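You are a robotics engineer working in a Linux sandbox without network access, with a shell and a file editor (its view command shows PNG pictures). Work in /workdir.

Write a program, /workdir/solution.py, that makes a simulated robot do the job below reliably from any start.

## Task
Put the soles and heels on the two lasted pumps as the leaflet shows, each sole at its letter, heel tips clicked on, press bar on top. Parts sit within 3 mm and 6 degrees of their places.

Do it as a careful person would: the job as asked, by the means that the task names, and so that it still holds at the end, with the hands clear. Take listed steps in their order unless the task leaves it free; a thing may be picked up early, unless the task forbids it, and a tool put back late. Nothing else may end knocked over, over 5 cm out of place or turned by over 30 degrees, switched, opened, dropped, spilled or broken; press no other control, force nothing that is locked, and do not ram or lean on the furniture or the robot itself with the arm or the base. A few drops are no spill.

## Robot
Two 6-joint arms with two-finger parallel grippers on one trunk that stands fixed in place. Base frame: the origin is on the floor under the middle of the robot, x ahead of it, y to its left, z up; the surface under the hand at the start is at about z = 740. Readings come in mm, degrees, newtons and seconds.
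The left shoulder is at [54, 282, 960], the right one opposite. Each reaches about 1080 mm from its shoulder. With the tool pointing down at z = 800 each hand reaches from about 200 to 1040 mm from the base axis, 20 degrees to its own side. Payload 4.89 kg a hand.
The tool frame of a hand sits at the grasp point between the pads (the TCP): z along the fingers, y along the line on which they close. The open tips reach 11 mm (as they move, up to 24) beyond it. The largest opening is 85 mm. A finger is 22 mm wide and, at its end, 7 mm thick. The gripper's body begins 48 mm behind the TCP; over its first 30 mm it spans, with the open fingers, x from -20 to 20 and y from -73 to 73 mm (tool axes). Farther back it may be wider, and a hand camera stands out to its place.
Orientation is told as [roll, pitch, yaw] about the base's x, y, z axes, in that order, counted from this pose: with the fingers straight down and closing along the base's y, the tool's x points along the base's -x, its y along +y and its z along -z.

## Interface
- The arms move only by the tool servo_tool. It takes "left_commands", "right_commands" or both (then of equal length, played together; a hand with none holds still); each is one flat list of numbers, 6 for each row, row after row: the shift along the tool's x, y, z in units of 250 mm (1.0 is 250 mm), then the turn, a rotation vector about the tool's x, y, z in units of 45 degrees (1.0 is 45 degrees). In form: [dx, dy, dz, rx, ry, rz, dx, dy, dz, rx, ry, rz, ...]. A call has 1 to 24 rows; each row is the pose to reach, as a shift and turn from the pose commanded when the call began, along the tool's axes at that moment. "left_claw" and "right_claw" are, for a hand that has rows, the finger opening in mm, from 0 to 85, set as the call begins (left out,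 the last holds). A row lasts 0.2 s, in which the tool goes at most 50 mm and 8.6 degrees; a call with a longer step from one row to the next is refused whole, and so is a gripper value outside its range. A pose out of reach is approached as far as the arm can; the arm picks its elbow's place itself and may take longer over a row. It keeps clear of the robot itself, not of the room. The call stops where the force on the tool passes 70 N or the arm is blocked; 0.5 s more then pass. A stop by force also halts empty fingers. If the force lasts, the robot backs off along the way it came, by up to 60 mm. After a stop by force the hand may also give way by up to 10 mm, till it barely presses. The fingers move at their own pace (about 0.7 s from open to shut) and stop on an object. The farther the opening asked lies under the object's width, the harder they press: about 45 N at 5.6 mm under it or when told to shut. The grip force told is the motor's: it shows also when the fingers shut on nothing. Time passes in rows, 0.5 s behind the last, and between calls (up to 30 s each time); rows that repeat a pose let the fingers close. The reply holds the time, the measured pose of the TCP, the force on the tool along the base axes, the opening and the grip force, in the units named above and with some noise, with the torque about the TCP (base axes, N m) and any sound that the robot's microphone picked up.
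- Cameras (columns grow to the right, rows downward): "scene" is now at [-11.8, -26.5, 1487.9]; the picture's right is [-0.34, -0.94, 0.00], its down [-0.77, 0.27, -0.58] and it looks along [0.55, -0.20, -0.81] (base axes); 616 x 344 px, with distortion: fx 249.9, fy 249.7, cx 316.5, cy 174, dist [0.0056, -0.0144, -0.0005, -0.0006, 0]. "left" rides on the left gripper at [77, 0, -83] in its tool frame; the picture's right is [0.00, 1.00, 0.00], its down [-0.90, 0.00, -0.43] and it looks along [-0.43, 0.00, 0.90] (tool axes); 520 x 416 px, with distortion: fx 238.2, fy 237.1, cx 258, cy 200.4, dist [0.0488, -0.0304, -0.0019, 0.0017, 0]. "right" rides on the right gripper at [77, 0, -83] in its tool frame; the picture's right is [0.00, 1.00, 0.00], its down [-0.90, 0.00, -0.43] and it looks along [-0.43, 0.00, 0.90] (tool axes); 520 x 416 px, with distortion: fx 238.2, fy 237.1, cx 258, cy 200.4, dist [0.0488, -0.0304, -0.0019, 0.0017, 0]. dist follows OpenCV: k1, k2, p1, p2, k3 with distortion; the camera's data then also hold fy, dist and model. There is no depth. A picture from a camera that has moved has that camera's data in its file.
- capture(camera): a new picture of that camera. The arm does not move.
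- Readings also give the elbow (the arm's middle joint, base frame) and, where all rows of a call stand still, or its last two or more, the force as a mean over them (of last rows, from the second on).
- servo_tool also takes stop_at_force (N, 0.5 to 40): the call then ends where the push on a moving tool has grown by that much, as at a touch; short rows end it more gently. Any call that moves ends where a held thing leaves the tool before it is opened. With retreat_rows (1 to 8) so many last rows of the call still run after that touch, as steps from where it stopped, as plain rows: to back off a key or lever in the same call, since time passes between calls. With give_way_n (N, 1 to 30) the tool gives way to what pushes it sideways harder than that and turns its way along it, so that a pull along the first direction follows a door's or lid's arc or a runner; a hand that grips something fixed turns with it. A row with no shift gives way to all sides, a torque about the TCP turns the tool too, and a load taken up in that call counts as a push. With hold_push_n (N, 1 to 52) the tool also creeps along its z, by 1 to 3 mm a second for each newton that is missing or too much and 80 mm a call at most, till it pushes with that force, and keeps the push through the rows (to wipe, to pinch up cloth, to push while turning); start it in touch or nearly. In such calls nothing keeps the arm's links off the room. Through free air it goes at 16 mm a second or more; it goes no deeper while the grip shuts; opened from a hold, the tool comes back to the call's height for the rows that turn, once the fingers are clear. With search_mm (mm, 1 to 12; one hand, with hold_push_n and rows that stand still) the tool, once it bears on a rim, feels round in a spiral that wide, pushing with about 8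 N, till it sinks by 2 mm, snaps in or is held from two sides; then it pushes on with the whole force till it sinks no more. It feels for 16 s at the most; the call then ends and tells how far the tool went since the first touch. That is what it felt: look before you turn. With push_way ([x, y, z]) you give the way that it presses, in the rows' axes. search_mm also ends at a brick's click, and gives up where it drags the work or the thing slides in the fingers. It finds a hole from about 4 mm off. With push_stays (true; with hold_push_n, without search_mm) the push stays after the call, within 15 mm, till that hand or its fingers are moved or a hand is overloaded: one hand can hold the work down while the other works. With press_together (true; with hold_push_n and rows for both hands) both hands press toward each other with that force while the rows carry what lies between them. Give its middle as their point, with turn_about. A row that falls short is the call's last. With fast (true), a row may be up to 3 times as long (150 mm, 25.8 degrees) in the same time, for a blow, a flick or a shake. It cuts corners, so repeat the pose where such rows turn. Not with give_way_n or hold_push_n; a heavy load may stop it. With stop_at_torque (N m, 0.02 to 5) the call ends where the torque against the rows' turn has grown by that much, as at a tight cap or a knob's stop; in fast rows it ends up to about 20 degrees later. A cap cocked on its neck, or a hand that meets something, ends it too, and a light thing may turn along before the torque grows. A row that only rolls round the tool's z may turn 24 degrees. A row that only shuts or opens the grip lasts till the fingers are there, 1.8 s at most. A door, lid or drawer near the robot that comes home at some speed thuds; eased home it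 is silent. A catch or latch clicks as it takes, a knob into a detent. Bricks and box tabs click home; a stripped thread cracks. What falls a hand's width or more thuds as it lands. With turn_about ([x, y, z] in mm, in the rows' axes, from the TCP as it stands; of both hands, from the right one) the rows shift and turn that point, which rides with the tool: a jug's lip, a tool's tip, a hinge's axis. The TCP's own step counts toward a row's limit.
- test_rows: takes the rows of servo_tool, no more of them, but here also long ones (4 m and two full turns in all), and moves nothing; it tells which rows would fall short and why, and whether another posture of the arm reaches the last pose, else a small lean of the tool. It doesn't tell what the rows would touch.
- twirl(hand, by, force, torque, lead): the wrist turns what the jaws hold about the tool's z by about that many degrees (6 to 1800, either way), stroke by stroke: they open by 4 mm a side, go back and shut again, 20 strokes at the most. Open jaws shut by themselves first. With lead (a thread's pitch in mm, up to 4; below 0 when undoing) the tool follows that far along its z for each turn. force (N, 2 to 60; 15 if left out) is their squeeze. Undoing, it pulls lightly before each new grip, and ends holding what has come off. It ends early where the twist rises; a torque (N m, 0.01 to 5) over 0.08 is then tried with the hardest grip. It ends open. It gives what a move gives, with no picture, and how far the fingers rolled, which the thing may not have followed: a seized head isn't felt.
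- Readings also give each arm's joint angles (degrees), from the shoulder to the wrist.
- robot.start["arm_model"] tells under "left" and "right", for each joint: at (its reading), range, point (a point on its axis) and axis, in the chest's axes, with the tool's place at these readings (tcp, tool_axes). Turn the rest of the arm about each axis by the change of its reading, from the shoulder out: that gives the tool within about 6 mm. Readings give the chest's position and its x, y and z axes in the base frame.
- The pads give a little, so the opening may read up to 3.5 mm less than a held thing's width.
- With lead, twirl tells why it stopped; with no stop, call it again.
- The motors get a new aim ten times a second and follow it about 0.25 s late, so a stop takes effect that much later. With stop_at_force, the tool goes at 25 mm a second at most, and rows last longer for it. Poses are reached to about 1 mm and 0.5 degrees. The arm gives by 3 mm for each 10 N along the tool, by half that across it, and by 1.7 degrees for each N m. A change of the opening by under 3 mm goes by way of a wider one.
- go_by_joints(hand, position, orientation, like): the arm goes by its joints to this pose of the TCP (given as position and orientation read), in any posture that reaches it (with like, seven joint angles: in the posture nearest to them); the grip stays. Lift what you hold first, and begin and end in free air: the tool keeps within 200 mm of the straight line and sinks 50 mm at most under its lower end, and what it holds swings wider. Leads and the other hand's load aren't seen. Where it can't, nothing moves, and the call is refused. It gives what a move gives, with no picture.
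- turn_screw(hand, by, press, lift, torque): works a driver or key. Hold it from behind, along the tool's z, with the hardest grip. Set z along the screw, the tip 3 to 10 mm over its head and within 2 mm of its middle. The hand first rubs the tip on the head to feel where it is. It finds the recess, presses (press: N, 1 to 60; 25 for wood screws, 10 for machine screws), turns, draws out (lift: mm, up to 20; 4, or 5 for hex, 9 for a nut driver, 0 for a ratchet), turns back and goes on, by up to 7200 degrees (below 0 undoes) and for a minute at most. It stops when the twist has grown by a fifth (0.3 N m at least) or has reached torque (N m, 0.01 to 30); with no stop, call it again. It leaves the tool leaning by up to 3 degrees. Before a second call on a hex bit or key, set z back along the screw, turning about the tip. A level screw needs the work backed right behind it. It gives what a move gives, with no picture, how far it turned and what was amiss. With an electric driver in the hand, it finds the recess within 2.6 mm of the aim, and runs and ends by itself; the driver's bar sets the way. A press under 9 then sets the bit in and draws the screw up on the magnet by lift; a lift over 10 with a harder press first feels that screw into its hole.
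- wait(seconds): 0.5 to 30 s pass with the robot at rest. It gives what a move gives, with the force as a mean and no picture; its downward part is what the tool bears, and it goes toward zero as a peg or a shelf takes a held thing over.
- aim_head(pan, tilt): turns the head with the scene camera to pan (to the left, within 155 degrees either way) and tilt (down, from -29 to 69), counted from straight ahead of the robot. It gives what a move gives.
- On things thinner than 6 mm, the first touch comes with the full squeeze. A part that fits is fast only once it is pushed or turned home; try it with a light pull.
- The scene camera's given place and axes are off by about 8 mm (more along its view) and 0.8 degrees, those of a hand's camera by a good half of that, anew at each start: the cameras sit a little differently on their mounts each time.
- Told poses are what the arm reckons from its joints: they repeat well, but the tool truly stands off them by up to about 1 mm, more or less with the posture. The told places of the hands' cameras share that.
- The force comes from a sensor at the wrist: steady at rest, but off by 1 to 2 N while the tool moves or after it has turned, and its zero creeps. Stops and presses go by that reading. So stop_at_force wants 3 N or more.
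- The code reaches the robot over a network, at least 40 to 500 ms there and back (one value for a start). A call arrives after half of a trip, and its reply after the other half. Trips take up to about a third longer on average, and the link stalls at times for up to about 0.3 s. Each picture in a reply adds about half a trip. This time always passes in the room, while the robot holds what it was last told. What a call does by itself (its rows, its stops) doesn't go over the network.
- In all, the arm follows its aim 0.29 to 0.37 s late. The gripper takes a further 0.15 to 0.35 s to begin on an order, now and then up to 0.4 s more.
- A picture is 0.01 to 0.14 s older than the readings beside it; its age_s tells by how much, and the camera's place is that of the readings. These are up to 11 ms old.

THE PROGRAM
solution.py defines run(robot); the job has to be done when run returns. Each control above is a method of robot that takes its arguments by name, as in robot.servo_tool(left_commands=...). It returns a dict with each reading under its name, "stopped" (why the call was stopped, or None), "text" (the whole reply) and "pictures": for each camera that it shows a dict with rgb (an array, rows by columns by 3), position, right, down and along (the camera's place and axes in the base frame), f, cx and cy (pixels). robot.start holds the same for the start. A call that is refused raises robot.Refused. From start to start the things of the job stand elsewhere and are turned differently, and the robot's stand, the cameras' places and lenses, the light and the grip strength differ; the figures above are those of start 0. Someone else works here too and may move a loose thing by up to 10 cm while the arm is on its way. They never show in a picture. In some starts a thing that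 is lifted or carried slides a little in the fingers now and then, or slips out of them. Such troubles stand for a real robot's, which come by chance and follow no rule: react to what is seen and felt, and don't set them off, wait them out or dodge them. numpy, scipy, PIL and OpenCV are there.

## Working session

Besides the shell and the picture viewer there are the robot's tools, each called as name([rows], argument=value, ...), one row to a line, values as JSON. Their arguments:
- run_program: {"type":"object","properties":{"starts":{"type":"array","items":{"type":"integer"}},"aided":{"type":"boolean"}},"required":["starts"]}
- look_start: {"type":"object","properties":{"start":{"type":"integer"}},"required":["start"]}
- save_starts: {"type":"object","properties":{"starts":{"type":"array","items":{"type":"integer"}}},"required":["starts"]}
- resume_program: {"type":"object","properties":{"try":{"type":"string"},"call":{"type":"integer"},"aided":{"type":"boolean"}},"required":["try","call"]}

Start 0 reads:
t: 0.0
left_position: [580.9, 264.8, 1113.7]
left_orientation: [0.0, 0.0, 0.0]
left_wrist_force: [0.0, 0.0, 0.0]
left_ft_torque: [0.0, 0.0, 0.0]
left_grip_width: 85.1
left_grasp_force: 0.0
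left_joint angles: [2.3, 4.8, 0.0, 89.3, 94.1, 90.0, 2.3]
left_elbow: [95.2, 412.1, 1383.0]
right_position: [662.2, -350.8, 1083.1]
right_orientation: [-0.1, 0.0, 0.1]
right_wrist_force: [0.0, 0.0, 0.0]
right_ft_torque: [0.0, 0.0, 0.0]
right_grip_width: 85.1
right_grasp_force: 0.2
right_joint angles: [-6.2, 13.9, 0.0, 83.1, 97.1, 90.1, -6.3]
right_elbow: [162.1, -424.1, 1373.0]
chest position: [0.1, -0.0, 960.0]
chest axes: [[1.0, 0.0004, 0.0], [-0.0004, 1.0, 0.0], [0.0, 0.0, 1.0]]
head pan, tilt: [-19.7, 54.4]
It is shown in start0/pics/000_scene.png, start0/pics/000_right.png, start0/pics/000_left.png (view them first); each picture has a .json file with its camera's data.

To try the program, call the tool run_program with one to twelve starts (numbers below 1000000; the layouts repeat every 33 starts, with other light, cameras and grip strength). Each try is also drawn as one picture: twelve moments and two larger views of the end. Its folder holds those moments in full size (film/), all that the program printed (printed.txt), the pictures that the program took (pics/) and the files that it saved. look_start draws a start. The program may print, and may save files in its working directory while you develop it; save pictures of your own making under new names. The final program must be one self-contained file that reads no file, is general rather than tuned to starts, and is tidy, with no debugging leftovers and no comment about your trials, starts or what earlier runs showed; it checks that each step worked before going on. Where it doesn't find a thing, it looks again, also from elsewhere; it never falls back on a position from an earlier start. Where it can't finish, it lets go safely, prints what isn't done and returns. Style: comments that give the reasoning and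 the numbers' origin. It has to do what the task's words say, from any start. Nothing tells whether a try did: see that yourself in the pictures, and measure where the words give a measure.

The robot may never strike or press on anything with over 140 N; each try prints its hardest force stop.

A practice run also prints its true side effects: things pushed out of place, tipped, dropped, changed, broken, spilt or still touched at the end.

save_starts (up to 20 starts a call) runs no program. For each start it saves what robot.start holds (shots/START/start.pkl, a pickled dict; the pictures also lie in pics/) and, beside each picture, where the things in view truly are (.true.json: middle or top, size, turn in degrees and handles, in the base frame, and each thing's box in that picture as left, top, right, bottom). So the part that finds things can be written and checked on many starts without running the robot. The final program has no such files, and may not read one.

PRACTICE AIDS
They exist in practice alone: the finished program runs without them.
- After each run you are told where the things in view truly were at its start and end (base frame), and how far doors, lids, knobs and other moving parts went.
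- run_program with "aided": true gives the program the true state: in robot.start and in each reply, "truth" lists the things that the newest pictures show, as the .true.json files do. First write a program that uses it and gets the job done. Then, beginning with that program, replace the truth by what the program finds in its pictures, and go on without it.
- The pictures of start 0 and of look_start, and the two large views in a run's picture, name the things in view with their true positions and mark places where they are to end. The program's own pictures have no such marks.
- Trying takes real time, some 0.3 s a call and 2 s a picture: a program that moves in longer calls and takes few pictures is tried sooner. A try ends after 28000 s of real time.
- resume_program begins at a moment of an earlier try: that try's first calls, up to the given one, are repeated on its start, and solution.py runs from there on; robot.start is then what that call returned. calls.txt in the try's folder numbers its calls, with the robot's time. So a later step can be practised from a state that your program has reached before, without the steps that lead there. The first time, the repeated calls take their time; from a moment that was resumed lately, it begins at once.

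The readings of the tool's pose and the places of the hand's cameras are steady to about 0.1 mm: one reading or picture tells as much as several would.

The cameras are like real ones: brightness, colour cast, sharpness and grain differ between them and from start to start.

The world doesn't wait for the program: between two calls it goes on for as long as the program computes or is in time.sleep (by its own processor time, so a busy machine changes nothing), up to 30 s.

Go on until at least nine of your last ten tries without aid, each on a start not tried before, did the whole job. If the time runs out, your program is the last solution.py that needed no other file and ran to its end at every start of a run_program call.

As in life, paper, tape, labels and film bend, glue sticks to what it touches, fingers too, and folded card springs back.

```bash
cd /workdir; ls -laR . | head -50; cat start0/pics/*.json; nproc; free -g; python3 -c "import cv2, scipy, numpy; print(cv2.__version__, scipy.__version__, numpy.__version__)"
```

```text
.:
total 16
drwxr-xr-x  4 agent agent 4096 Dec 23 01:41 .
drwxr-xr-x 22 root  root  4096 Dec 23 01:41 ..
drwxr-xr-x  2 agent agent 4096 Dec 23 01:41 pics
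drwxr-xr-x  3 agent agent 4096 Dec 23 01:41 start0

./pics:
total 8
drwxr-xr-x 2 agent agent 4096 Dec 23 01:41 .
drwxr-xr-x 4 agent agent 4096 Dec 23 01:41 ..

./start0:
total 12
drwxr-xr-x 3 agent agent 4096 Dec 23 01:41 .
drwxr-xr-x 4 agent agent 4096 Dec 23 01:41 ..
drwxr-xr-x 2 agent agent 4096 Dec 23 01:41 pics

./start0/pics:
total 896
drwxr-xr-x 2 agent agent   4096 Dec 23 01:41 .
drwxr-xr-x 3 agent agent   4096 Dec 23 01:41 ..
-rw-r--r-- 1 agent agent    272 Jan  1  1970 000_left.json
-rw-r--r-- 1 agent agent 261909 Jan  1  1970 000_left.png
-rw-r--r-- 1 agent agent    272 Jan  1  1970 000_right.json
-rw-r--r-- 1 agent agent 324999 Jan  1  1970 000_right.png
-rw-r--r-- 1 agent agent    277 Jan  1  1970 000_scene.json
-rw-r--r-- 1 agent agent 306811 Jan  1  1970 000_scene.png
{"position": [504.3, 264.1, 1197.5], "right": [-0.0004, 1.0, -0.0017], "down": [0.9025, 0.001, 0.4307], "along": [0.4307, -0.0014, -0.9025], "f": 238.2, "cx": 258.0, "cy": 200.4, "fy": 237.1, "dist": [0.0488, -0.0304, -0.0019, 0.0017, 0], "model": "radial", "age_s": 0.09}{"position": [586.0, -350.4, 1166.2], "right": [-0.0024, 1.0, -0.0043], "down": [0.9023, 0.004, 0.431], "along": [0.431, -0.0028, -0.9023], "f": 238.2, "cx": 258.0, "cy": 200.4, "fy": 237.1, "dist": [0.0488, -0.0304, -0.0019, 0.0017, 0], "model": "radial", "age_s": 0.103}{"position": [-11.8, -26.5, 1487.9], "right": [-0.3364, -0.9417, 0.0], "down": [-0.7657, 0.2736, -0.5821], "along": [0.5481, -0.1958, -0.8131], "f": 249.9, "cx": 316.5, "cy": 174.0, "fy": 249.7, "dist": [0.0056, -0.0144, -0.0005, -0.0006, 0], "model": "radial", "age_s": 0.095}2
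               total        used        free      shared  buff/cache   available
Mem:               3           0           3           0           0           3
Swap:              0           0           0
4.12.0 1.16.1 2.3.5
```

View /workdir/start0/pics/000_scene.png

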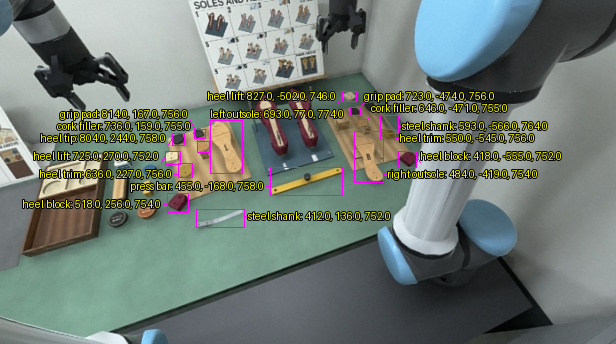

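View /workdir/start0/pics/000_right.png

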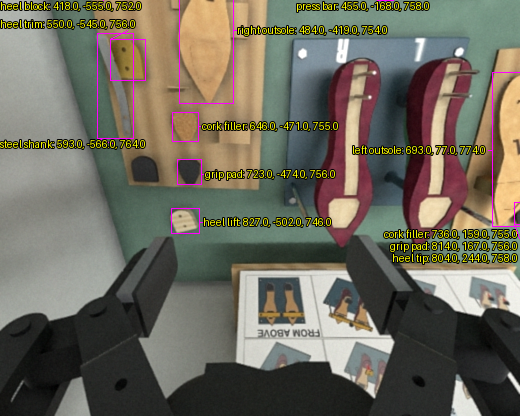

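View /workdir/start0/pics/000_left.png

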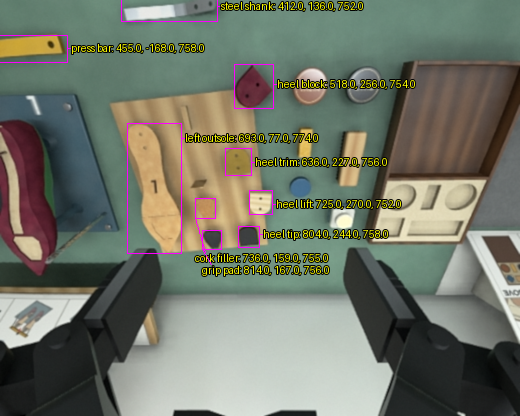

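save_starts(starts=[0,1,2,3,4,5,6,7,8,9,10,11,12,13,14,15,16,17,18,19])

```text
shots/0: start.pkl, pics/000_scene.true.json, pics/000_right.true.json, pics/000_left.true.json
shots/1: start.pkl, pics/000_scene.true.json, pics/000_right.true.json, pics/000_left.true.json
shots/2: start.pkl, pics/000_scene.true.json, pics/000_right.true.json, pics/000_left.true.json
shots/3: start.pkl, pics/000_scene.true.json, pics/000_right.true.json, pics/000_left.true.json
shots/4: start.pkl, pics/000_scene.true.json, pics/000_right.true.json, pics/000_left.true.json
shots/5: start.pkl, pics/000_scene.true.json, pics/000_right.true.json, pics/000_left.true.json
shots/6: start.pkl, pics/000_scene.true.json, pics/000_right.true.json, pics/000_left.true.json
shots/7: start.pkl, pics/000_scene.true.json, pics/000_right.true.json, pics/000_left.true.json
shots/8: start.pkl, pics/000_scene.true.json, pics/000_right.true.json, pics/000_left.true.json
shots/9: start.pkl, pics/000_scene.true.json, pics/000_right.true.json, pics/000_left.true.json
shots/10: start.pkl, pics/000_scene.true.json, pics/000_right.true.json, pics/000_left.true.json
shots/11: start.pkl, pics/000_scene.true.json, pics/000_right.true.json, pics/000_left.true.json
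shots/12: start.pkl, pics/000_scene.true.json, pics/000_right.true.json, pics/000_left.true.json
shots/13: start.pkl, pics/000_scene.true.json, pics/000_right.true.json, pics/000_left.true.json
shots/14: start.pkl, pics/000_scene.true.json, pics/000_right.true.json, pics/000_left.true.json
shots/15: start.pkl, pics/000_scene.true.json, pics/000_right.true.json, pics/000_left.true.json
shots/16: start.pkl, pics/000_scene.true.json, pics/000_right.true.json, pics/000_left.true.json
shots/17: start.pkl, pics/000_scene.true.json, pics/000_right.true.json, pics/000_left.true.json
shots/18: start.pkl, pics/000_scene.true.json, pics/000_right.true.json, pics/000_left.true.json
shots/19: start.pkl, pics/000_scene.true.json, pics/000_right.true.json, pics/000_left.true.json
```

look_start(start=1)

```text
t: 0.0
left_position: [595.8, 149.3, 1063.2]
left_orientation: [-0.1, 0.0, 0.0]
left_wrist_force: [0.0, 0.0, 0.0]
left_ft_torque: [0.0, 0.0, 0.0]
left_grip_width: 85.2
left_grasp_force: 0.0
left_joint angles: [13.9, 13.5, 0.0, 86.5, 99.9, 89.9, 13.9]
left_elbow: [154.1, 389.0, 1372.9]
right_position: [520.3, -384.9, 1114.7]
right_orientation: [-0.1, 0.0, 0.0]
right_wrist_force: [0.0, 0.0, 0.0]
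right_ft_torque: [0.0, 0.0, 0.0]
right_grip_width: 85.2
right_grasp_force: 0.1
right_joint angles: [-12.5, -6.7, 0.0, 100.4, 93.8, 90.1, -12.6]
right_elbow: [13.1, -402.1, 1382.1]
chest position: [0.1, 0.0, 959.9]
chest axes: [[1.0, 0.0004, 0.0], [-0.0004, 1.0, 0.0], [0.0, 0.0, 1.0]]
head pan, tilt: [-19.7, 53.6]
pictures: runs/002_start1/pics/000_scene.png, runs/002_start1/pics/000_right.png, runs/002_start1/pics/000_left.png
```

```bash
cd /workdir; cat shots/0/pics/000_scene.true.json; echo; cat shots/0/pics/000_right.true.json; echo; python3 -c "
import pickle
d=pickle.load(open('shots/0/start.pkl','rb'))
for k,v in d.items():
    if k!='pictures': print(k,':',v)
print({k:{a:(b if a!='rgb' else b.shape) for a,b in v.items()} for k,v in d['pictures'].items()})
"
```

```text
{"time_s": 0.0, "things": [{"name": "steel shank", "centre": [412.0, 136.0, 752.0], "size": [14.0, 142.0, 36.0], "yaw": -176.0, "tilt": 21, "foot_top_z": [711.0, 794.0], "box": [196, 209, 244, 227]}, {"name": "cork filler", "centre": [736.0, 159.0, 755.0], "size": [41.0, 46.0, 3.0], "yaw": -84.0, "tilt": 0, "foot_top_z": [754.0, 757.0], "box": [197, 141, 209, 152]}, {"name": "left outsole", "centre": [693.0, 77.0, 774.0], "size": [73.0, 248.0, 41.0], "yaw": -84.0, "tilt": 0, "foot_top_z": [754.0, 795.0], "box": [210, 120, 242, 173]}, {"name": "grip pad", "centre": [814.0, 167.0, 756.0], "size": [41.0, 46.0, 5.0], "yaw": -84.0, "tilt": 0, "foot_top_z": [754.0, 759.0], "box": [194, 129, 205, 138]}, {"name": "heel block", "centre": [518.0, 256.0, 754.0], "size": [51.0, 55.0, 16.0], "yaw": 43.0, "tilt": 10, "foot_top_z": [740.0, 768.0], "box": [167, 193, 188, 212]}, {"name": "heel trim", "centre": [636.0, 227.0, 756.0], "size": [46.0, 50.0, 4.0], "yaw": -84.0, "tilt": 0, "foot_top_z": [754.0, 758.0],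 "box": [178, 163, 192, 177]}, {"name": "heel lift", "centre": [725.0, 270.0, 752.0], "size": [45.0, 49.0, 12.0], "yaw": 88.0, "tilt": 0, "foot_top_z": [746.0, 758.0], "box": [165, 151, 180, 164]}, {"name": "steel shank", "centre": [593.0, -566.0, 764.0], "size": [14.0, 142.0, 36.0], "yaw": 85.0, "tilt": 0, "foot_top_z": [746.0, 782.0], "box": [380, 115, 398, 133]}, {"name": "cork filler", "centre": [646.0, -471.0, 755.0], "size": [41.0, 46.0, 3.0], "yaw": -92.0, "tilt": 0, "foot_top_z": [754.0, 757.0], "box": [357, 119, 367, 127]}, {"name": "right outsole", "centre": [484.0, -419.0, 754.0], "size": [73.0, 248.0, 41.0], "yaw": -98.0, "tilt": 11, "foot_top_z": [710.0, 797.0], "box": [354, 131, 383, 182]}, {"name": "grip pad", "centre": [723.0, -474.0, 756.0], "size": [41.0, 46.0, 5.0], "yaw": -92.0, "tilt": 0, "foot_top_z": [754.0, 759.0], "box": [350, 107, 360, 115]}, {"name": "heel block", "centre": [418.0, -555.0, 752.0], "size": [51.0, 55.0, 16.0], "yaw": 23.0, "tilt": 8, "foot_top_z": [740.0, 765.0], "box": [398, 151, 416, 167]}, {"name": "heel trim", "centre": [550.0, -545.0, 756.0], "size": [46.0, 50.0, 4.0], "yaw": -93.0, "tilt": 0, "foot_top_z": [754.0, 758.0], "box": [380, 129, 395, 139]}, {"name": "heel lift", "centre": [827.0, -502.0, 746.0], "size": [45.0, 49.0, 12.0], "yaw": -75.0, "tilt": 0, "foot_top_z": [740.0, 752.0], "box": [342, 91, 356, 101]}, {"name": "press bar", "centre": [455.0, -168.0, 758.0], "size": [260.0, 24.0, 36.0], "yaw": -89.0, "tilt": 0, "foot_top_z": [740.0, 776.0], "box": [270, 167, 342, 195]}, {"name": "heel tip", "centre": [804.0, 244.0, 758.0], "size": [42.0, 47.0, 8.0], "yaw": -84.0, "tilt": 0, "foot_top_z": [754.0, 762.0], "box": [172, 133, 184, 145]}]}
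{"time_s": 0.0, "things": [{"name": "steel shank", "centre": [412.0, 136.0, 752.0], "size": [14.0, 142.0, 36.0], "yaw": -176.0, "tilt": 21, "foot_top_z": [711.0, 794.0]}, {"name": "cork filler", "centre": [736.0, 159.0, 755.0], "size": [41.0, 46.0, 3.0], "yaw": -84.0, "tilt": 0, "foot_top_z": [754.0, 757.0], "box": [538, 163, 552, 187]}, {"name": "left outsole", "centre": [693.0, 77.0, 774.0], "size": [73.0, 248.0, 41.0], "yaw": -84.0, "tilt": 0, "foot_top_z": [754.0, 795.0], "box": [492, 72, 541, 226]}, {"name": "grip pad", "centre": [814.0, 167.0, 756.0], "size": [41.0, 46.0, 5.0], "yaw": -84.0, "tilt": 0, "foot_top_z": [754.0, 759.0], "box": [514, 202, 539, 224]}, {"name": "heel block", "centre": [518.0, 256.0, 754.0], "size": [51.0, 55.0, 16.0], "yaw": 43.0, "tilt": 10, "foot_top_z": [740.0, 768.0]}, {"name": "heel trim", "centre": [636.0, 227.0, 756.0], "size": [46.0, 50.0, 4.0], "yaw": -84.0, "tilt": 0, "foot_top_z": [754.0, 758.0]}, {"name": "heel lift", "centre": [725.0, 270.0, 752.0], "size": [45.0, 49.0, 12.0], "yaw": 88.0, "tilt": 0, "foot_top_z": [746.0, 758.0]}, {"name": "steel shank", "centre": [593.0, -566.0, 764.0], "size": [14.0, 142.0, 36.0], "yaw": 85.0, "tilt": 0, "foot_top_z": [746.0, 782.0], "box": [97, 33, 133, 138]}, {"name": "cork filler", "centre": [646.0, -471.0, 755.0], "size": [41.0, 46.0, 3.0], "yaw": -92.0, "tilt": 0, "foot_top_z": [754.0, 757.0], "box": [172, 112, 198, 141]}, {"name": "right outsole", "centre": [484.0, -419.0, 754.0], "size": [73.0, 248.0, 41.0], "yaw": -98.0, "tilt": 11, "foot_top_z": [710.0, 797.0], "box": [179, -37, 233, 103]}, {"name": "grip pad", "centre": [723.0, -474.0, 756.0], "size": [41.0, 46.0, 5.0], "yaw": -92.0, "tilt": 0, "foot_top_z": [754.0, 759.0], "box": [177, 159, 201, 184]}, {"name": "heel block", "centre":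 [418.0, -555.0, 752.0], "size": [51.0, 55.0, 16.0], "yaw": 23.0, "tilt": 8, "foot_top_z": [740.0, 765.0], "box": [91, -35, 115, -30]}, {"name": "heel trim", "centre": [550.0, -545.0, 756.0], "size": [46.0, 50.0, 4.0], "yaw": -93.0, "tilt": 0, "foot_top_z": [754.0, 758.0], "box": [110, 39, 145, 80]}, {"name": "heel lift", "centre": [827.0, -502.0, 746.0], "size": [45.0, 49.0, 12.0], "yaw": -75.0, "tilt": 0, "foot_top_z": [740.0, 752.0], "box": [171, 208, 199, 233]}, {"name": "press bar", "centre": [455.0, -168.0, 758.0], "size": [260.0, 24.0, 36.0], "yaw": -89.0, "tilt": 0, "foot_top_z": [740.0, 776.0], "box": [296, -37, 491, -3]}, {"name": "heel tip", "centre": [804.0, 244.0, 758.0], "size": [42.0, 47.0, 8.0], "yaw": -84.0, "tilt": 0, "foot_top_z": [754.0, 762.0], "box": [548, 211, 552, 220]}]}
stopped : None
text : t: 0.0
left_position: [580.9, 264.8, 1113.7]
left_orientation: [0.0, 0.0, 0.0]
left_wrist_force: [0.0, 0.0, 0.0]
left_ft_torque: [0.0, 0.0, 0.0]
left_grip_width: 85.1
left_grasp_force: 0.0
left_joint angles: [2.3, 4.8, 0.0, 89.3, 94.1, 90.0, 2.3]
left_elbow: [95.2, 412.1, 1383.0]
right_position: [662.2, -350.8, 1083.1]
right_orientation: [-0.1, 0.0, 0.1]
right_wrist_force: [0.0, 0.0, 0.0]
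right_ft_torque: [0.0, 0.0, 0.0]
right_grip_width: 85.1
right_grasp_force: 0.2
right_joint angles: [-6.2, 13.9, 0.0, 83.1, 97.1, 90.1, -6.3]
right_elbow: [162.1, -424.1, 1373.0]
chest position: [0.1, -0.0, 960.0]
chest axes: [[1.0, 0.0004, 0.0], [-0.0004, 1.0, 0.0], [0.0, 0.0, 1.0]]
head pan, tilt: [-19.7, 54.4]
t : 0.0
left_position : [580.9, 264.8, 1113.7]
left_orientation : [0.0, 0.0, 0.0]
left_wrist_force : [0.0, 0.0, 0.0]
left_ft_torque : [0.0, 0.0, 0.0]
left_grip_width : 85.1
left_grasp_force : 0.0
left_joint angles : [2.3, 4.8, 0.0, 89.3, 94.1, 90.0, 2.3]
left_elbow : [95.2, 412.1, 1383.0]
right_position : [662.2, -350.8, 1083.1]
right_orientation : [-0.1, 0.0, 0.1]
right_wrist_force : [0.0, 0.0, 0.0]
right_ft_torque : [0.0, 0.0, 0.0]
right_grip_width : 85.1
right_grasp_force : 0.2
right_joint angles : [-6.2, 13.9, 0.0, 83.1, 97.1, 90.1, -6.3]
right_elbow : [162.1, -424.1, 1373.0]
chest position : [0.1, -0.0, 960.0]
chest axes : [[1.0, 0.0004, 0.0], [-0.0004, 1.0, 0.0], [0.0, 0.0, 1.0]]
head pan, tilt : [-19.7, 54.4]
arm_model : {'left': {'at': [2.34, 4.82, 0.0, 89.26, 94.12, 90.0, 2.32], 'range': [[-170.0, 170.0], [-95.0, 112.0], [0.0, 0.0], [2.0, 164.0], [-66.0, 273.0], [-170.0, 170.0], [-175.0, 175.0]], 'point': [[60.0, 420.0, 0.0], [54.4, 282.1, 0.0], [54.4, 282.1, 0.0], [95.4, 411.5, 423.5], [486.1, 395.6, 395.5], [480.9, 268.7, 395.5], [580.9, 264.6, 295.6]], 'axis': [[0.0, 0.0, -1.0], [0.0408, 0.9992, 0.0], [0.0, 0.0, 0.0], [0.0408, 0.9992, 0.0], [-0.0408, -0.9992, 0.0], [0.9992, -0.0408, 0.0005], [-0.0005, 0.0, 1.0]], 'slides': [False, False, False, False, False, False, False], 'tcp': [581.0, 264.6, 153.6], 'tool_axes': [[-1.0, 0.0002, -0.0005], [0.0002, 1.0, 0.0], [0.0005, 0.0, -1.0]]}, 'right': {'at': [-6.2, 13.86, 0.0, 83.14, 97.05, 90.14, -6.3], 'range':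 [[-170.0, 170.0], [-95.0, 112.0], [0.0, 0.0], [2.0, 164.0], [-66.0, 273.0], [-170.0, 170.0], [-175.0, 175.0]], 'point': [[60.0, -420.0, 0.0], [74.9, -282.8, 0.0], [74.9, -282.8, 0.0], [161.9, -424.0, 412.6], [548.8, -466.0, 364.9], [562.5, -339.8, 364.9], [662.0, -350.8, 265.0]], 'axis': [[0.0, 0.0, 1.0], [0.108, 0.9942, 0.0], [0.0, 0.0, 0.0], [0.108, 0.9942, 0.0], [-0.108, -0.9942, 0.0], [-0.9942, 0.108, -0.0011], [0.0008, -0.0026, -1.0]], 'slides': [False, False, False, False, False, False, False], 'tcp': [662.1, -351.2, 123.0], 'tool_axes': [[-1.0, -0.0018, -0.0008], [-0.0018, 1.0, -0.0026], [0.0008, -0.0026, -1.0]]}}
{'scene': {'position': array([ -11.8,  -26.5, 1487.9]), 'right': array([-0.3364, -0.9417,  0.    ]), 'down': array([-0.7657,  0.2736, -0.5821]), 'along': array([ 0.5481, -0.1958, -0.8131]), 'f': 249.9, 'cx': 316.5, 'cy': 174.0, 'fy': 249.7, 'dist': array([ 0.0056, -0.0144, -0.0005, -0.0006,  0.    ]), 'model': 'radial', 'age_s': 0.095, 'rgb': (344, 616, 3)}, 'right': {'position': array([ 586. , -350.4, 1166.2]), 'right': array([-0.0024,  1.    , -0.0043]), 'down': array([0.9023, 0.004 , 0.431 ]), 'along': array([ 0.431 , -0.0028, -0.9023]), 'f': 238.2, 'cx': 258.0, 'cy': 200.4, 'fy': 237.1, 'dist': array([ 0.0488, -0.0304, -0.0019,  0.0017,  0.    ]), 'model': 'radial', 'age_s': 0.103, 'rgb': (416, 520, 3)}, 'left': {'position': array([ 504.3,  264.1, 1197.5]), 'right': array([-4.0e-04,  1.0e+00, -1.7e-03]), 'down': array([0.9025, 0.001 , 0.4307]), 'along': array([ 0.4307, -0.0014, -0.9025]), 'f': 238.2, 'cx': 258.0, 'cy': 200.4, 'fy': 237.1, 'dist': array([ 0.0488, -0.0304, -0.0019,  0.0017,  0.    ]), 'model': 'radial', 'age_s': 0.09, 'rgb': (416, 520, 3)}}
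```

View /workdir/runs/002_start1/pics/000_scene.png

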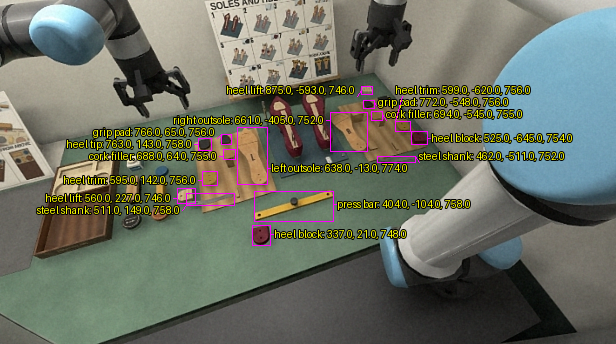

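save_starts(starts=[20,21,22,23,24,25,26,27,28,29,30,31,32])

```text
shots/20: start.pkl, pics/000_scene.true.json, pics/000_right.true.json, pics/000_left.true.json
shots/21: start.pkl, pics/000_scene.true.json, pics/000_right.true.json, pics/000_left.true.json
shots/22: start.pkl, pics/000_scene.true.json, pics/000_right.true.json, pics/000_left.true.json
shots/23: start.pkl, pics/000_scene.true.json, pics/000_right.true.json, pics/000_left.true.json
shots/24: start.pkl, pics/000_scene.true.json, pics/000_right.true.json, pics/000_left.true.json
shots/25: start.pkl, pics/000_scene.true.json, pics/000_right.true.json, pics/000_left.true.json
shots/26: start.pkl, pics/000_scene.true.json, pics/000_right.true.json, pics/000_left.true.json
shots/27: start.pkl, pics/000_scene.true.json, pics/000_right.true.json, pics/000_left.true.json
shots/28: start.pkl, pics/000_scene.true.json, pics/000_right.true.json, pics/000_left.true.json
shots/29: start.pkl, pics/000_scene.true.json, pics/000_right.true.json, pics/000_left.true.json
shots/30: start.pkl, pics/000_scene.true.json, pics/000_right.true.json, pics/000_left.true.json
shots/31: start.pkl, pics/000_scene.true.json, pics/000_right.true.json, pics/000_left.true.json
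shots/32: start.pkl, pics/000_scene.true.json, pics/000_right.true.json, pics/000_left.true.json
```

```bash
cd /workdir; mkdir -p dev; cat > dev/lst.py <<'E'
import json,glob,pickle,sys
import numpy as np
for s in range(33):
    T={}
    for c in ('scene','right','left'):
        for t in json.load(open(f'shots/{s}/pics/000_{c}.true.json'))['things']:
            T[(t['name'],tuple(t['centre']))]=t
    d=pickle.load(open(f'shots/{s}/start.pkl','rb'))
    print('==',s,len(T),d['left_position'],d['right_position'],d['head pan, tilt'])
    for k in sorted(T):
        t=T[k]
        print('  ',t['name'],[int(x) for x in t['centre']],[int(x) for x in t['size']],t['yaw'],t['tilt'], {a:b for a,b in t.items() if a not in ('name','centre','size','yaw','tilt','foot_top_z','box')} or '')
E
python3 dev/lst.py > dev/truth.txt; head -150 dev/truth.txt; grep == dev/truth.txt
```

```text
== 0 16 [580.9, 264.8, 1113.7] [662.2, -350.8, 1083.1] [-19.7, 54.4]
   cork filler [646, -471, 755] [41, 46, 3] -92.0 0 
   cork filler [736, 159, 755] [41, 46, 3] -84.0 0 
   grip pad [723, -474, 756] [41, 46, 5] -92.0 0 
   grip pad [814, 167, 756] [41, 46, 5] -84.0 0 
   heel block [418, -555, 752] [51, 55, 16] 23.0 8 
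   heel block [518, 256, 754] [51, 55, 16] 43.0 10 
   heel lift [725, 270, 752] [45, 49, 12] 88.0 0 
   heel lift [827, -502, 746] [45, 49, 12] -75.0 0 
   heel tip [804, 244, 758] [42, 47, 8] -84.0 0 
   heel trim [550, -545, 756] [46, 50, 4] -93.0 0 
   heel trim [636, 227, 756] [46, 50, 4] -84.0 0 
   left outsole [693, 77, 774] [73, 248, 41] -84.0 0 
   press bar [455, -168, 758] [260, 24, 36] -89.0 0 
   right outsole [484, -419, 754] [73, 248, 41] -98.0 11 
   steel shank [412, 136, 752] [14, 142, 36] -176.0 21 
   steel shank [593, -566, 764] [14, 142, 36] 85.0 0 
== 1 16 [595.8, 149.3, 1063.2] [520.3, -384.9, 1114.7] [-19.7, 53.6]
   cork filler [688, 64, 755] [41, 46, 3] -90.0 0 
   cork filler [694, -545, 755] [41, 46, 3] -92.0 0 
   grip pad [766, 65, 756] [41, 46, 5] -90.0 0 
   grip pad [772, -548, 756] [41, 46, 5] -92.0 0 
   heel block [337, 21, 748] [51, 55, 16] -96.0 0 
   heel block [525, -645, 754] [51, 55, 16] 74.0 0 
   heel lift [560, 227, 746] [45, 49, 12] -180.0 0 
   heel lift [875, -593, 746] [45, 49, 12] 164.0 0 
   heel tip [763, 143, 758] [42, 47, 8] -90.0 0 
   heel trim [595, 142, 756] [46, 50, 4] -90.0 0 
   heel trim [599, -620, 756] [46, 50, 4] -92.0 0 
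   left outsole [638, -13, 774] [73, 248, 41] -90.0 0 
   press bar [404, -104, 758] [260, 24, 36] 90.0 0 
   right outsole [661, -405, 752] [73, 248, 41] -83.0 16 
   steel shank [462, -511, 752] [14, 142, 36] 169.0 21 
   steel shank [511, 149, 758] [14, 142, 36] 178.0 21 
== 2 16 [561.0, -19.6, 1086.3] [453.1, -490.3, 1092.6] [-30.7, 50.8]
   cork filler [672, -701, 755] [41, 46, 3] -89.0 0 
   cork filler [798, -80, 755] [41, 46, 3] -89.0 0 
   grip pad [750, -699, 756] [41, 46, 5] -89.0 0 
   grip pad [876, -78, 756] [41, 46, 5] -89.0 0 
   heel block [443, -800, 752] [51, 55, 16] 75.0 7 
   heel block [778, 21, 754] [51, 55, 16] -14.0 0 
   heel lift [479, 25, 746] [45, 49, 12] 45.0 0 
   heel lift [852, -693, 746] [45, 49, 12] 154.0 0 
   heel tip [872, 0, 758] [42, 47, 8] -89.0 0 
   heel trim [580, -780, 756] [46, 50, 4] -89.0 0 
   heel trim [704, -4, 756] [46, 50, 4] -89.0 0 
   left outsole [589, -100, 750] [73, 248, 41] -94.0 9 
   press bar [426, -385, 758] [260, 24, 36] 101.0 0 
   right outsole [523, -691, 771] [73, 248, 41] -98.0 5 
   steel shank [509, -453, 752] [14, 142, 36] -3.0 21 
   steel shank [587, -268, 752] [14, 142, 36] -85.0 21 
== 3 16 [555.7, 69.0, 1054.7] [570.2, -417.7, 1075.8] [-12.4, 54.0]
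   cork filler [697, 59, 755] [41, 46, 3] -88.0 0 
   cork filler [702, -498, 755] [41, 46, 3] -89.0 0 
   grip pad [775, 61, 756] [41, 46, 5] -88.0 0 
   grip pad [780, -497, 756] [41, 46, 5] -89.0 0 
   heel block [353, 154, 748] [51, 55, 16] -148.0 0 
   heel block [481, -588, 752] [51, 55, 16] -15.0 10 
   heel lift [691, -663, 746] [45, 49, 12] -22.0 0 
   heel lift [766, 227, 746] [45, 49, 12] -134.0 0 
   heel tip [770, 139, 758] [42, 47, 8] -88.0 0 
   heel trim [602, 135, 756] [46, 50, 4] -88.0 0 
   heel trim [611, -578, 756] [46, 50, 4] -89.0 0 
   left outsole [648, -19, 774] [73, 248, 41] -88.0 0 
   press bar [402, -326, 758] [260, 24, 36] -75.0 0 
   right outsole [650, -422, 774] [73, 248, 41] -89.0 0 
   steel shank [434, -73, 752] [14, 142, 36] 80.0 21 
   steel shank [669, -556, 761] [14, 142, 36] 92.0 7 
== 4 16 [469.1, 70.9, 1135.3] [545.7, -322.3, 1062.0] [-21.4, 53.1]
   cork filler [695, 89, 755] [41, 46, 3] -91.0 0 
   cork filler [708, -510, 755] [41, 46, 3] -92.0 0 
   grip pad [773, 88, 756] [41, 46, 5] -91.0 0 
   grip pad [786, -513, 756] [41, 46, 5] -92.0 0 
   heel block [383, -17, 748] [51, 55, 16] 42.0 0 
   heel block [532, -613, 754] [51, 55, 16] 134.0 0 
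   heel lift [706, -624, 752] [45, 49, 12] 79.0 0 
   heel lift [914, 129, 746] [45, 49, 12] 1.0 0 
   heel tip [772, 166, 758] [42, 47, 8] -91.0 0 
   heel trim [604, 168, 756] [46, 50, 4] -91.0 0 
   heel trim [613, -585, 756] [46, 50, 4] -92.0 0 
   left outsole [643, 13, 774] [73, 248, 41] -91.0 0 
   press bar [477, -225, 758] [260, 24, 36] -93.0 0 
   right outsole [660, -431, 774] [73, 248, 41] -92.0 0 
   steel shank [384, -190, 752] [14, 142, 36] 170.0 21 
   steel shank [457, -512, 752] [14, 142, 36] 1.0 21 
== 5 16 [470.1, 64.3, 1129.7] [569.1, -417.8, 1150.6] [-22.6, 50.7]
   cork filler [757, -606, 755] [41, 46, 3] -77.0 0 
   cork filler [786, -27, 755] [41, 46, 3] -89.0 0 
   grip pad [833, -588, 756] [41, 46, 5] -77.0 0 
   grip pad [864, -25, 756] [41, 46, 5] -89.0 0 
   heel block [414, 57, 748] [51, 55, 16] -170.0 0 
   heel block [768, -711, 754] [51, 55, 16] 62.0 0 
   heel lift [467, -615, 746] [45, 49, 12] 73.0 0 
   heel lift [674, -19, 752] [45, 49, 12] -21.0 0 
   heel tip [860, 53, 758] [42, 47, 8] -89.0 0 
   heel trim [684, -703, 756] [46, 50, 4] -77.0 0 
   heel trim [692, 49, 756] [46, 50, 4] -89.0 0 
   left outsole [737, -105, 774] [73, 248, 41] -89.0 0 
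   press bar [393, -353, 758] [260, 24, 36] -45.0 0 
   right outsole [689, -543, 774] [73, 248, 41] -77.0 0 
   steel shank [510, -49, 753] [14, 142, 36] -117.0 18 
   steel shank [527, -712, 752] [14, 142, 36] 78.0 21 
== 6 16 [543.4, 137.2, 1112.0] [491.3, -269.0, 1086.7] [-19.6, 51.9]
   cork filler [683, 12, 755] [41, 46, 3] -90.0 0 
   cork filler [693, -559, 755] [41, 46, 3] -90.0 0 
   grip pad [761, 13, 756] [41, 46, 5] -90.0 0 
   grip pad [771, -559, 756] [41, 46, 5] -90.0 0 
   heel block [402, -429, 748] [51, 55, 16] 33.0 0 
   heel block [473, 134, 753] [51, 55, 16] 14.0 12 
   heel lift [560, 171, 746] [45, 49, 12] -174.0 0 
   heel lift [608, -702, 746] [45, 49, 12] 87.0 0 
   heel tip [758, 91, 758] [42, 47, 8] -90.0 0 
   heel trim [590, 90, 756] [46, 50, 4] -90.0 0 
   heel trim [601, -637, 756] [46, 50, 4] -90.0 0 
   left outsole [632, -65, 774] [73, 248, 41] -90.0 0 
   press bar [410, -222, 758] [260, 24, 36] 84.0 0 
   right outsole [642, -482, 774] [73, 248, 41] -90.0 0 
   steel shank [497, -406, 754] [14, 142, 36] 1.0 23 
   steel shank [692, 169, 753] [14, 142, 36] -124.0 18 
== 7 16 [473.3, 30.5, 1101.6] [560.9, -379.8, 1155.1] [-17.3, 50.9]
   cork filler [688, -556, 755] [41, 46, 3] -92.0 0 
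   cork filler [693, 19, 755] [41, 46, 3] -90.0 0 
   grip pad [766, -559, 756] [41, 46, 5] -92.0 0 
   grip pad [771, 19, 756] [41, 46, 5] -90.0 0 
   heel block [407, -598, 748] [51, 55, 16] 16.0 0 
   heel block [458, 79, 752] [51, 55, 16] 162.0 6 
   heel lift [898, -18, 746] [45, 49, 12] -57.0 0 
   heel lift [908, -565, 746] [45, 49, 12] -162.0 0 
   heel tip [769, 97, 758] [42, 47, 8] -90.0 0 
   heel trim [593, -631, 756] [46, 50, 4] -92.0 0 
   heel trim [601, 97, 756] [46, 50, 4] -90.0 0 
   left outsole [591, 17, 755] [73, 248, 41] 26.0 16 
   press bar [481, -270, 758] [260, 24, 36] -90.0 0 
   right outsole [598, -470, 774] [73, 248, 41] -91.0 0 
   steel shank [404, -379, 752] [14, 142, 36] 38.0 21 
   steel shank [430, -35, 752] [14, 142, 36] -141.0 21 
== 8 16 [472.3, 36.6, 1099.8] [474.2, -443.6, 1155.0] [-20.4, 52.9]
   cork filler [704, -613, 755] [41, 46, 3] -86.0 0 
   cork filler [779, 8, 755] [41, 46, 3] -93.0 0 
   grip pad [782, -608, 756] [41, 46, 5] -86.0 0 
   grip pad [857, 4, 756] [41, 46, 5] -93.0 0 
   heel block [386, -520, 748] [51, 55, 16] -82.0 0 
   heel block [794, 106, 754] [51, 55, 16] -86.0 0 
   heel lift [714, -736, 751] [45, 49, 12] 104.0 11 
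   heel lift [907, -66, 749] [45, 49, 12] 5.0 8 
   heel tip [859, 82, 758] [42, 47, 8] -93.0 0 
   heel trim [617, -697, 756] [46, 50, 4] -86.0 0 
   heel trim [691, 91, 756] [46, 50, 4] -93.0 0 
   left outsole [724, -66, 774] [73, 248, 41] -93.0 0 
   press bar [365, -307, 758] [260, 24, 36] -35.0 0 
== 0 16 [580.9, 264.8, 1113.7] [662.2, -350.8, 1083.1] [-19.7, 54.4]
== 1 16 [595.8, 149.3, 1063.2] [520.3, -384.9, 1114.7] [-19.7, 53.6]
== 2 16 [561.0, -19.6, 1086.3] [453.1, -490.3, 1092.6] [-30.7, 50.8]
== 3 16 [555.7, 69.0, 1054.7] [570.2, -417.7, 1075.8] [-12.4, 54.0]
== 4 16 [469.1, 70.9, 1135.3] [545.7, -322.3, 1062.0] [-21.4, 53.1]
== 5 16 [470.1, 64.3, 1129.7] [569.1, -417.8, 1150.6] [-22.6, 50.7]
== 6 16 [543.4, 137.2, 1112.0] [491.3, -269.0, 1086.7] [-19.6, 51.9]
== 7 16 [473.3, 30.5, 1101.6] [560.9, -379.8, 1155.1] [-17.3, 50.9]
== 8 16 [472.3, 36.6, 1099.8] [474.2, -443.6, 1155.0] [-20.4, 52.9]
== 9 16 [528.2, 189.9, 1055.9] [486.7, -277.5, 1160.7] [-16.0, 53.1]
== 10 16 [553.2, 90.9, 1072.5] [567.3, -364.6, 1090.0] [-21.3, 54.1]
== 11 16 [469.2, 68.0, 1151.6] [645.7, -466.5, 1118.1] [-21.1, 55.6]
== 12 16 [552.6, 93.3, 1101.3] [593.4, -316.5, 1089.3] [-20.4, 55.6]
== 13 16 [543.8, 135.2, 1151.7] [533.0, -293.1, 1150.9] [-17.0, 52.9]
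== 14 16 [542.7, 140.4, 1102.0] [594.9, -327.4, 1083.1] [-11.7, 52.9]
== 15 16 [538.9, 155.4, 1112.5] [622.8, -377.9, 1134.2] [-10.0, 54.7]
== 16 16 [473.1, 27.9, 1110.4] [545.2, -519.1, 1157.8] [-31.0, 52.7]
== 17 16 [548.3, 112.9, 1081.0] [646.6, -448.4, 1093.8] [-31.0, 55.3]
== 18 16 [473.3, 28.2, 1153.9] [641.4, -476.7, 1121.1] [-33.1, 57.7]
== 19 16 [578.9, 167.2, 1120.0] [616.8, -353.5, 1142.6] [-16.1, 54.2]
== 20 16 [559.3, 27.9, 1062.8] [398.0, -520.8, 1157.6] [-20.7, 51.4]
== 21 16 [555.4, 73.6, 1077.1] [623.2, -352.7, 1061.7] [-24.2, 54.3]
== 22 16 [556.3, 72.2, 1071.3] [555.5, -398.5, 1139.9] [-19.6, 52.6]
== 23 16 [616.2, 189.6, 1072.3] [586.5, -310.1, 1144.6] [-16.9, 54.7]
== 24 16 [547.1, 121.8, 1058.9] [554.8, -392.4, 1117.3] [-15.0, 54.6]
== 25 16 [556.2, 68.1, 1052.7] [586.6, -457.2, 1104.0] [-19.4, 51.4]
== 26 16 [547.5, 120.3, 1068.7] [574.1, -316.2, 1157.2] [-19.2, 52.4]
== 27 16 [528.4, 186.8, 1113.1] [596.4, -407.3, 1052.7] [-6.7, 54.6]
== 28 16 [646.9, 198.5, 1073.5] [589.9, -352.5, 1143.0] [-9.2, 53.8]
== 29 16 [537.7, 159.2, 1100.4] [464.9, -313.0, 1154.0] [-12.2, 52.3]
== 30 16 [573.8, 207.4, 1053.0] [562.0, -385.1, 1153.6] [-14.3, 51.8]
== 31 16 [470.8, 54.9, 1132.9] [622.5, -438.0, 1111.3] [-18.8, 51.9]
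== 32 16 [553.5, 89.0, 1128.3] [503.6, -369.8, 1113.0] [-14.5, 52.0]
```

```bash
cd /workdir; cat > dev/sheet.py <<'E'
import pickle,sys,cv2,numpy as np
def sheet(ss,name):
    ims=[]
    for s in ss:
        d=pickle.load(open(f'shots/{s}/start.pkl','rb'))
        im=d['pictures']['scene']['rgb'][0:290,60:520,::-1].copy()
        im=cv2.resize(im,None,fx=1.4,fy=1.4,interpolation=cv2.INTER_CUBIC)
        cv2.putText(im,str(s),(5,25),0,0.9,(0,0,255),2)
        ims.append(im)
    while len(ims)%3: ims.append(ims[0]*0)
    cv2.imwrite(name,np.vstack([np.hstack(ims[i:i+3]) for i in range(0,len(ims),3)]))
sheet(range(0,9),'dev/s0.png');sheet(range(9,21),'dev/s1.png');sheet(range(21,33),'dev/s2.png')
d=pickle.load(open(f'shots/0/start.pkl','rb'))
cv2.imwrite('dev/r0.png',cv2.resize(d['pictures']['right']['rgb'][:,:,::-1],None,fx=3,fy=3,interpolation=cv2.INTER_CUBIC))
E
python3 dev/sheet.py
```

```text
(no output)
```

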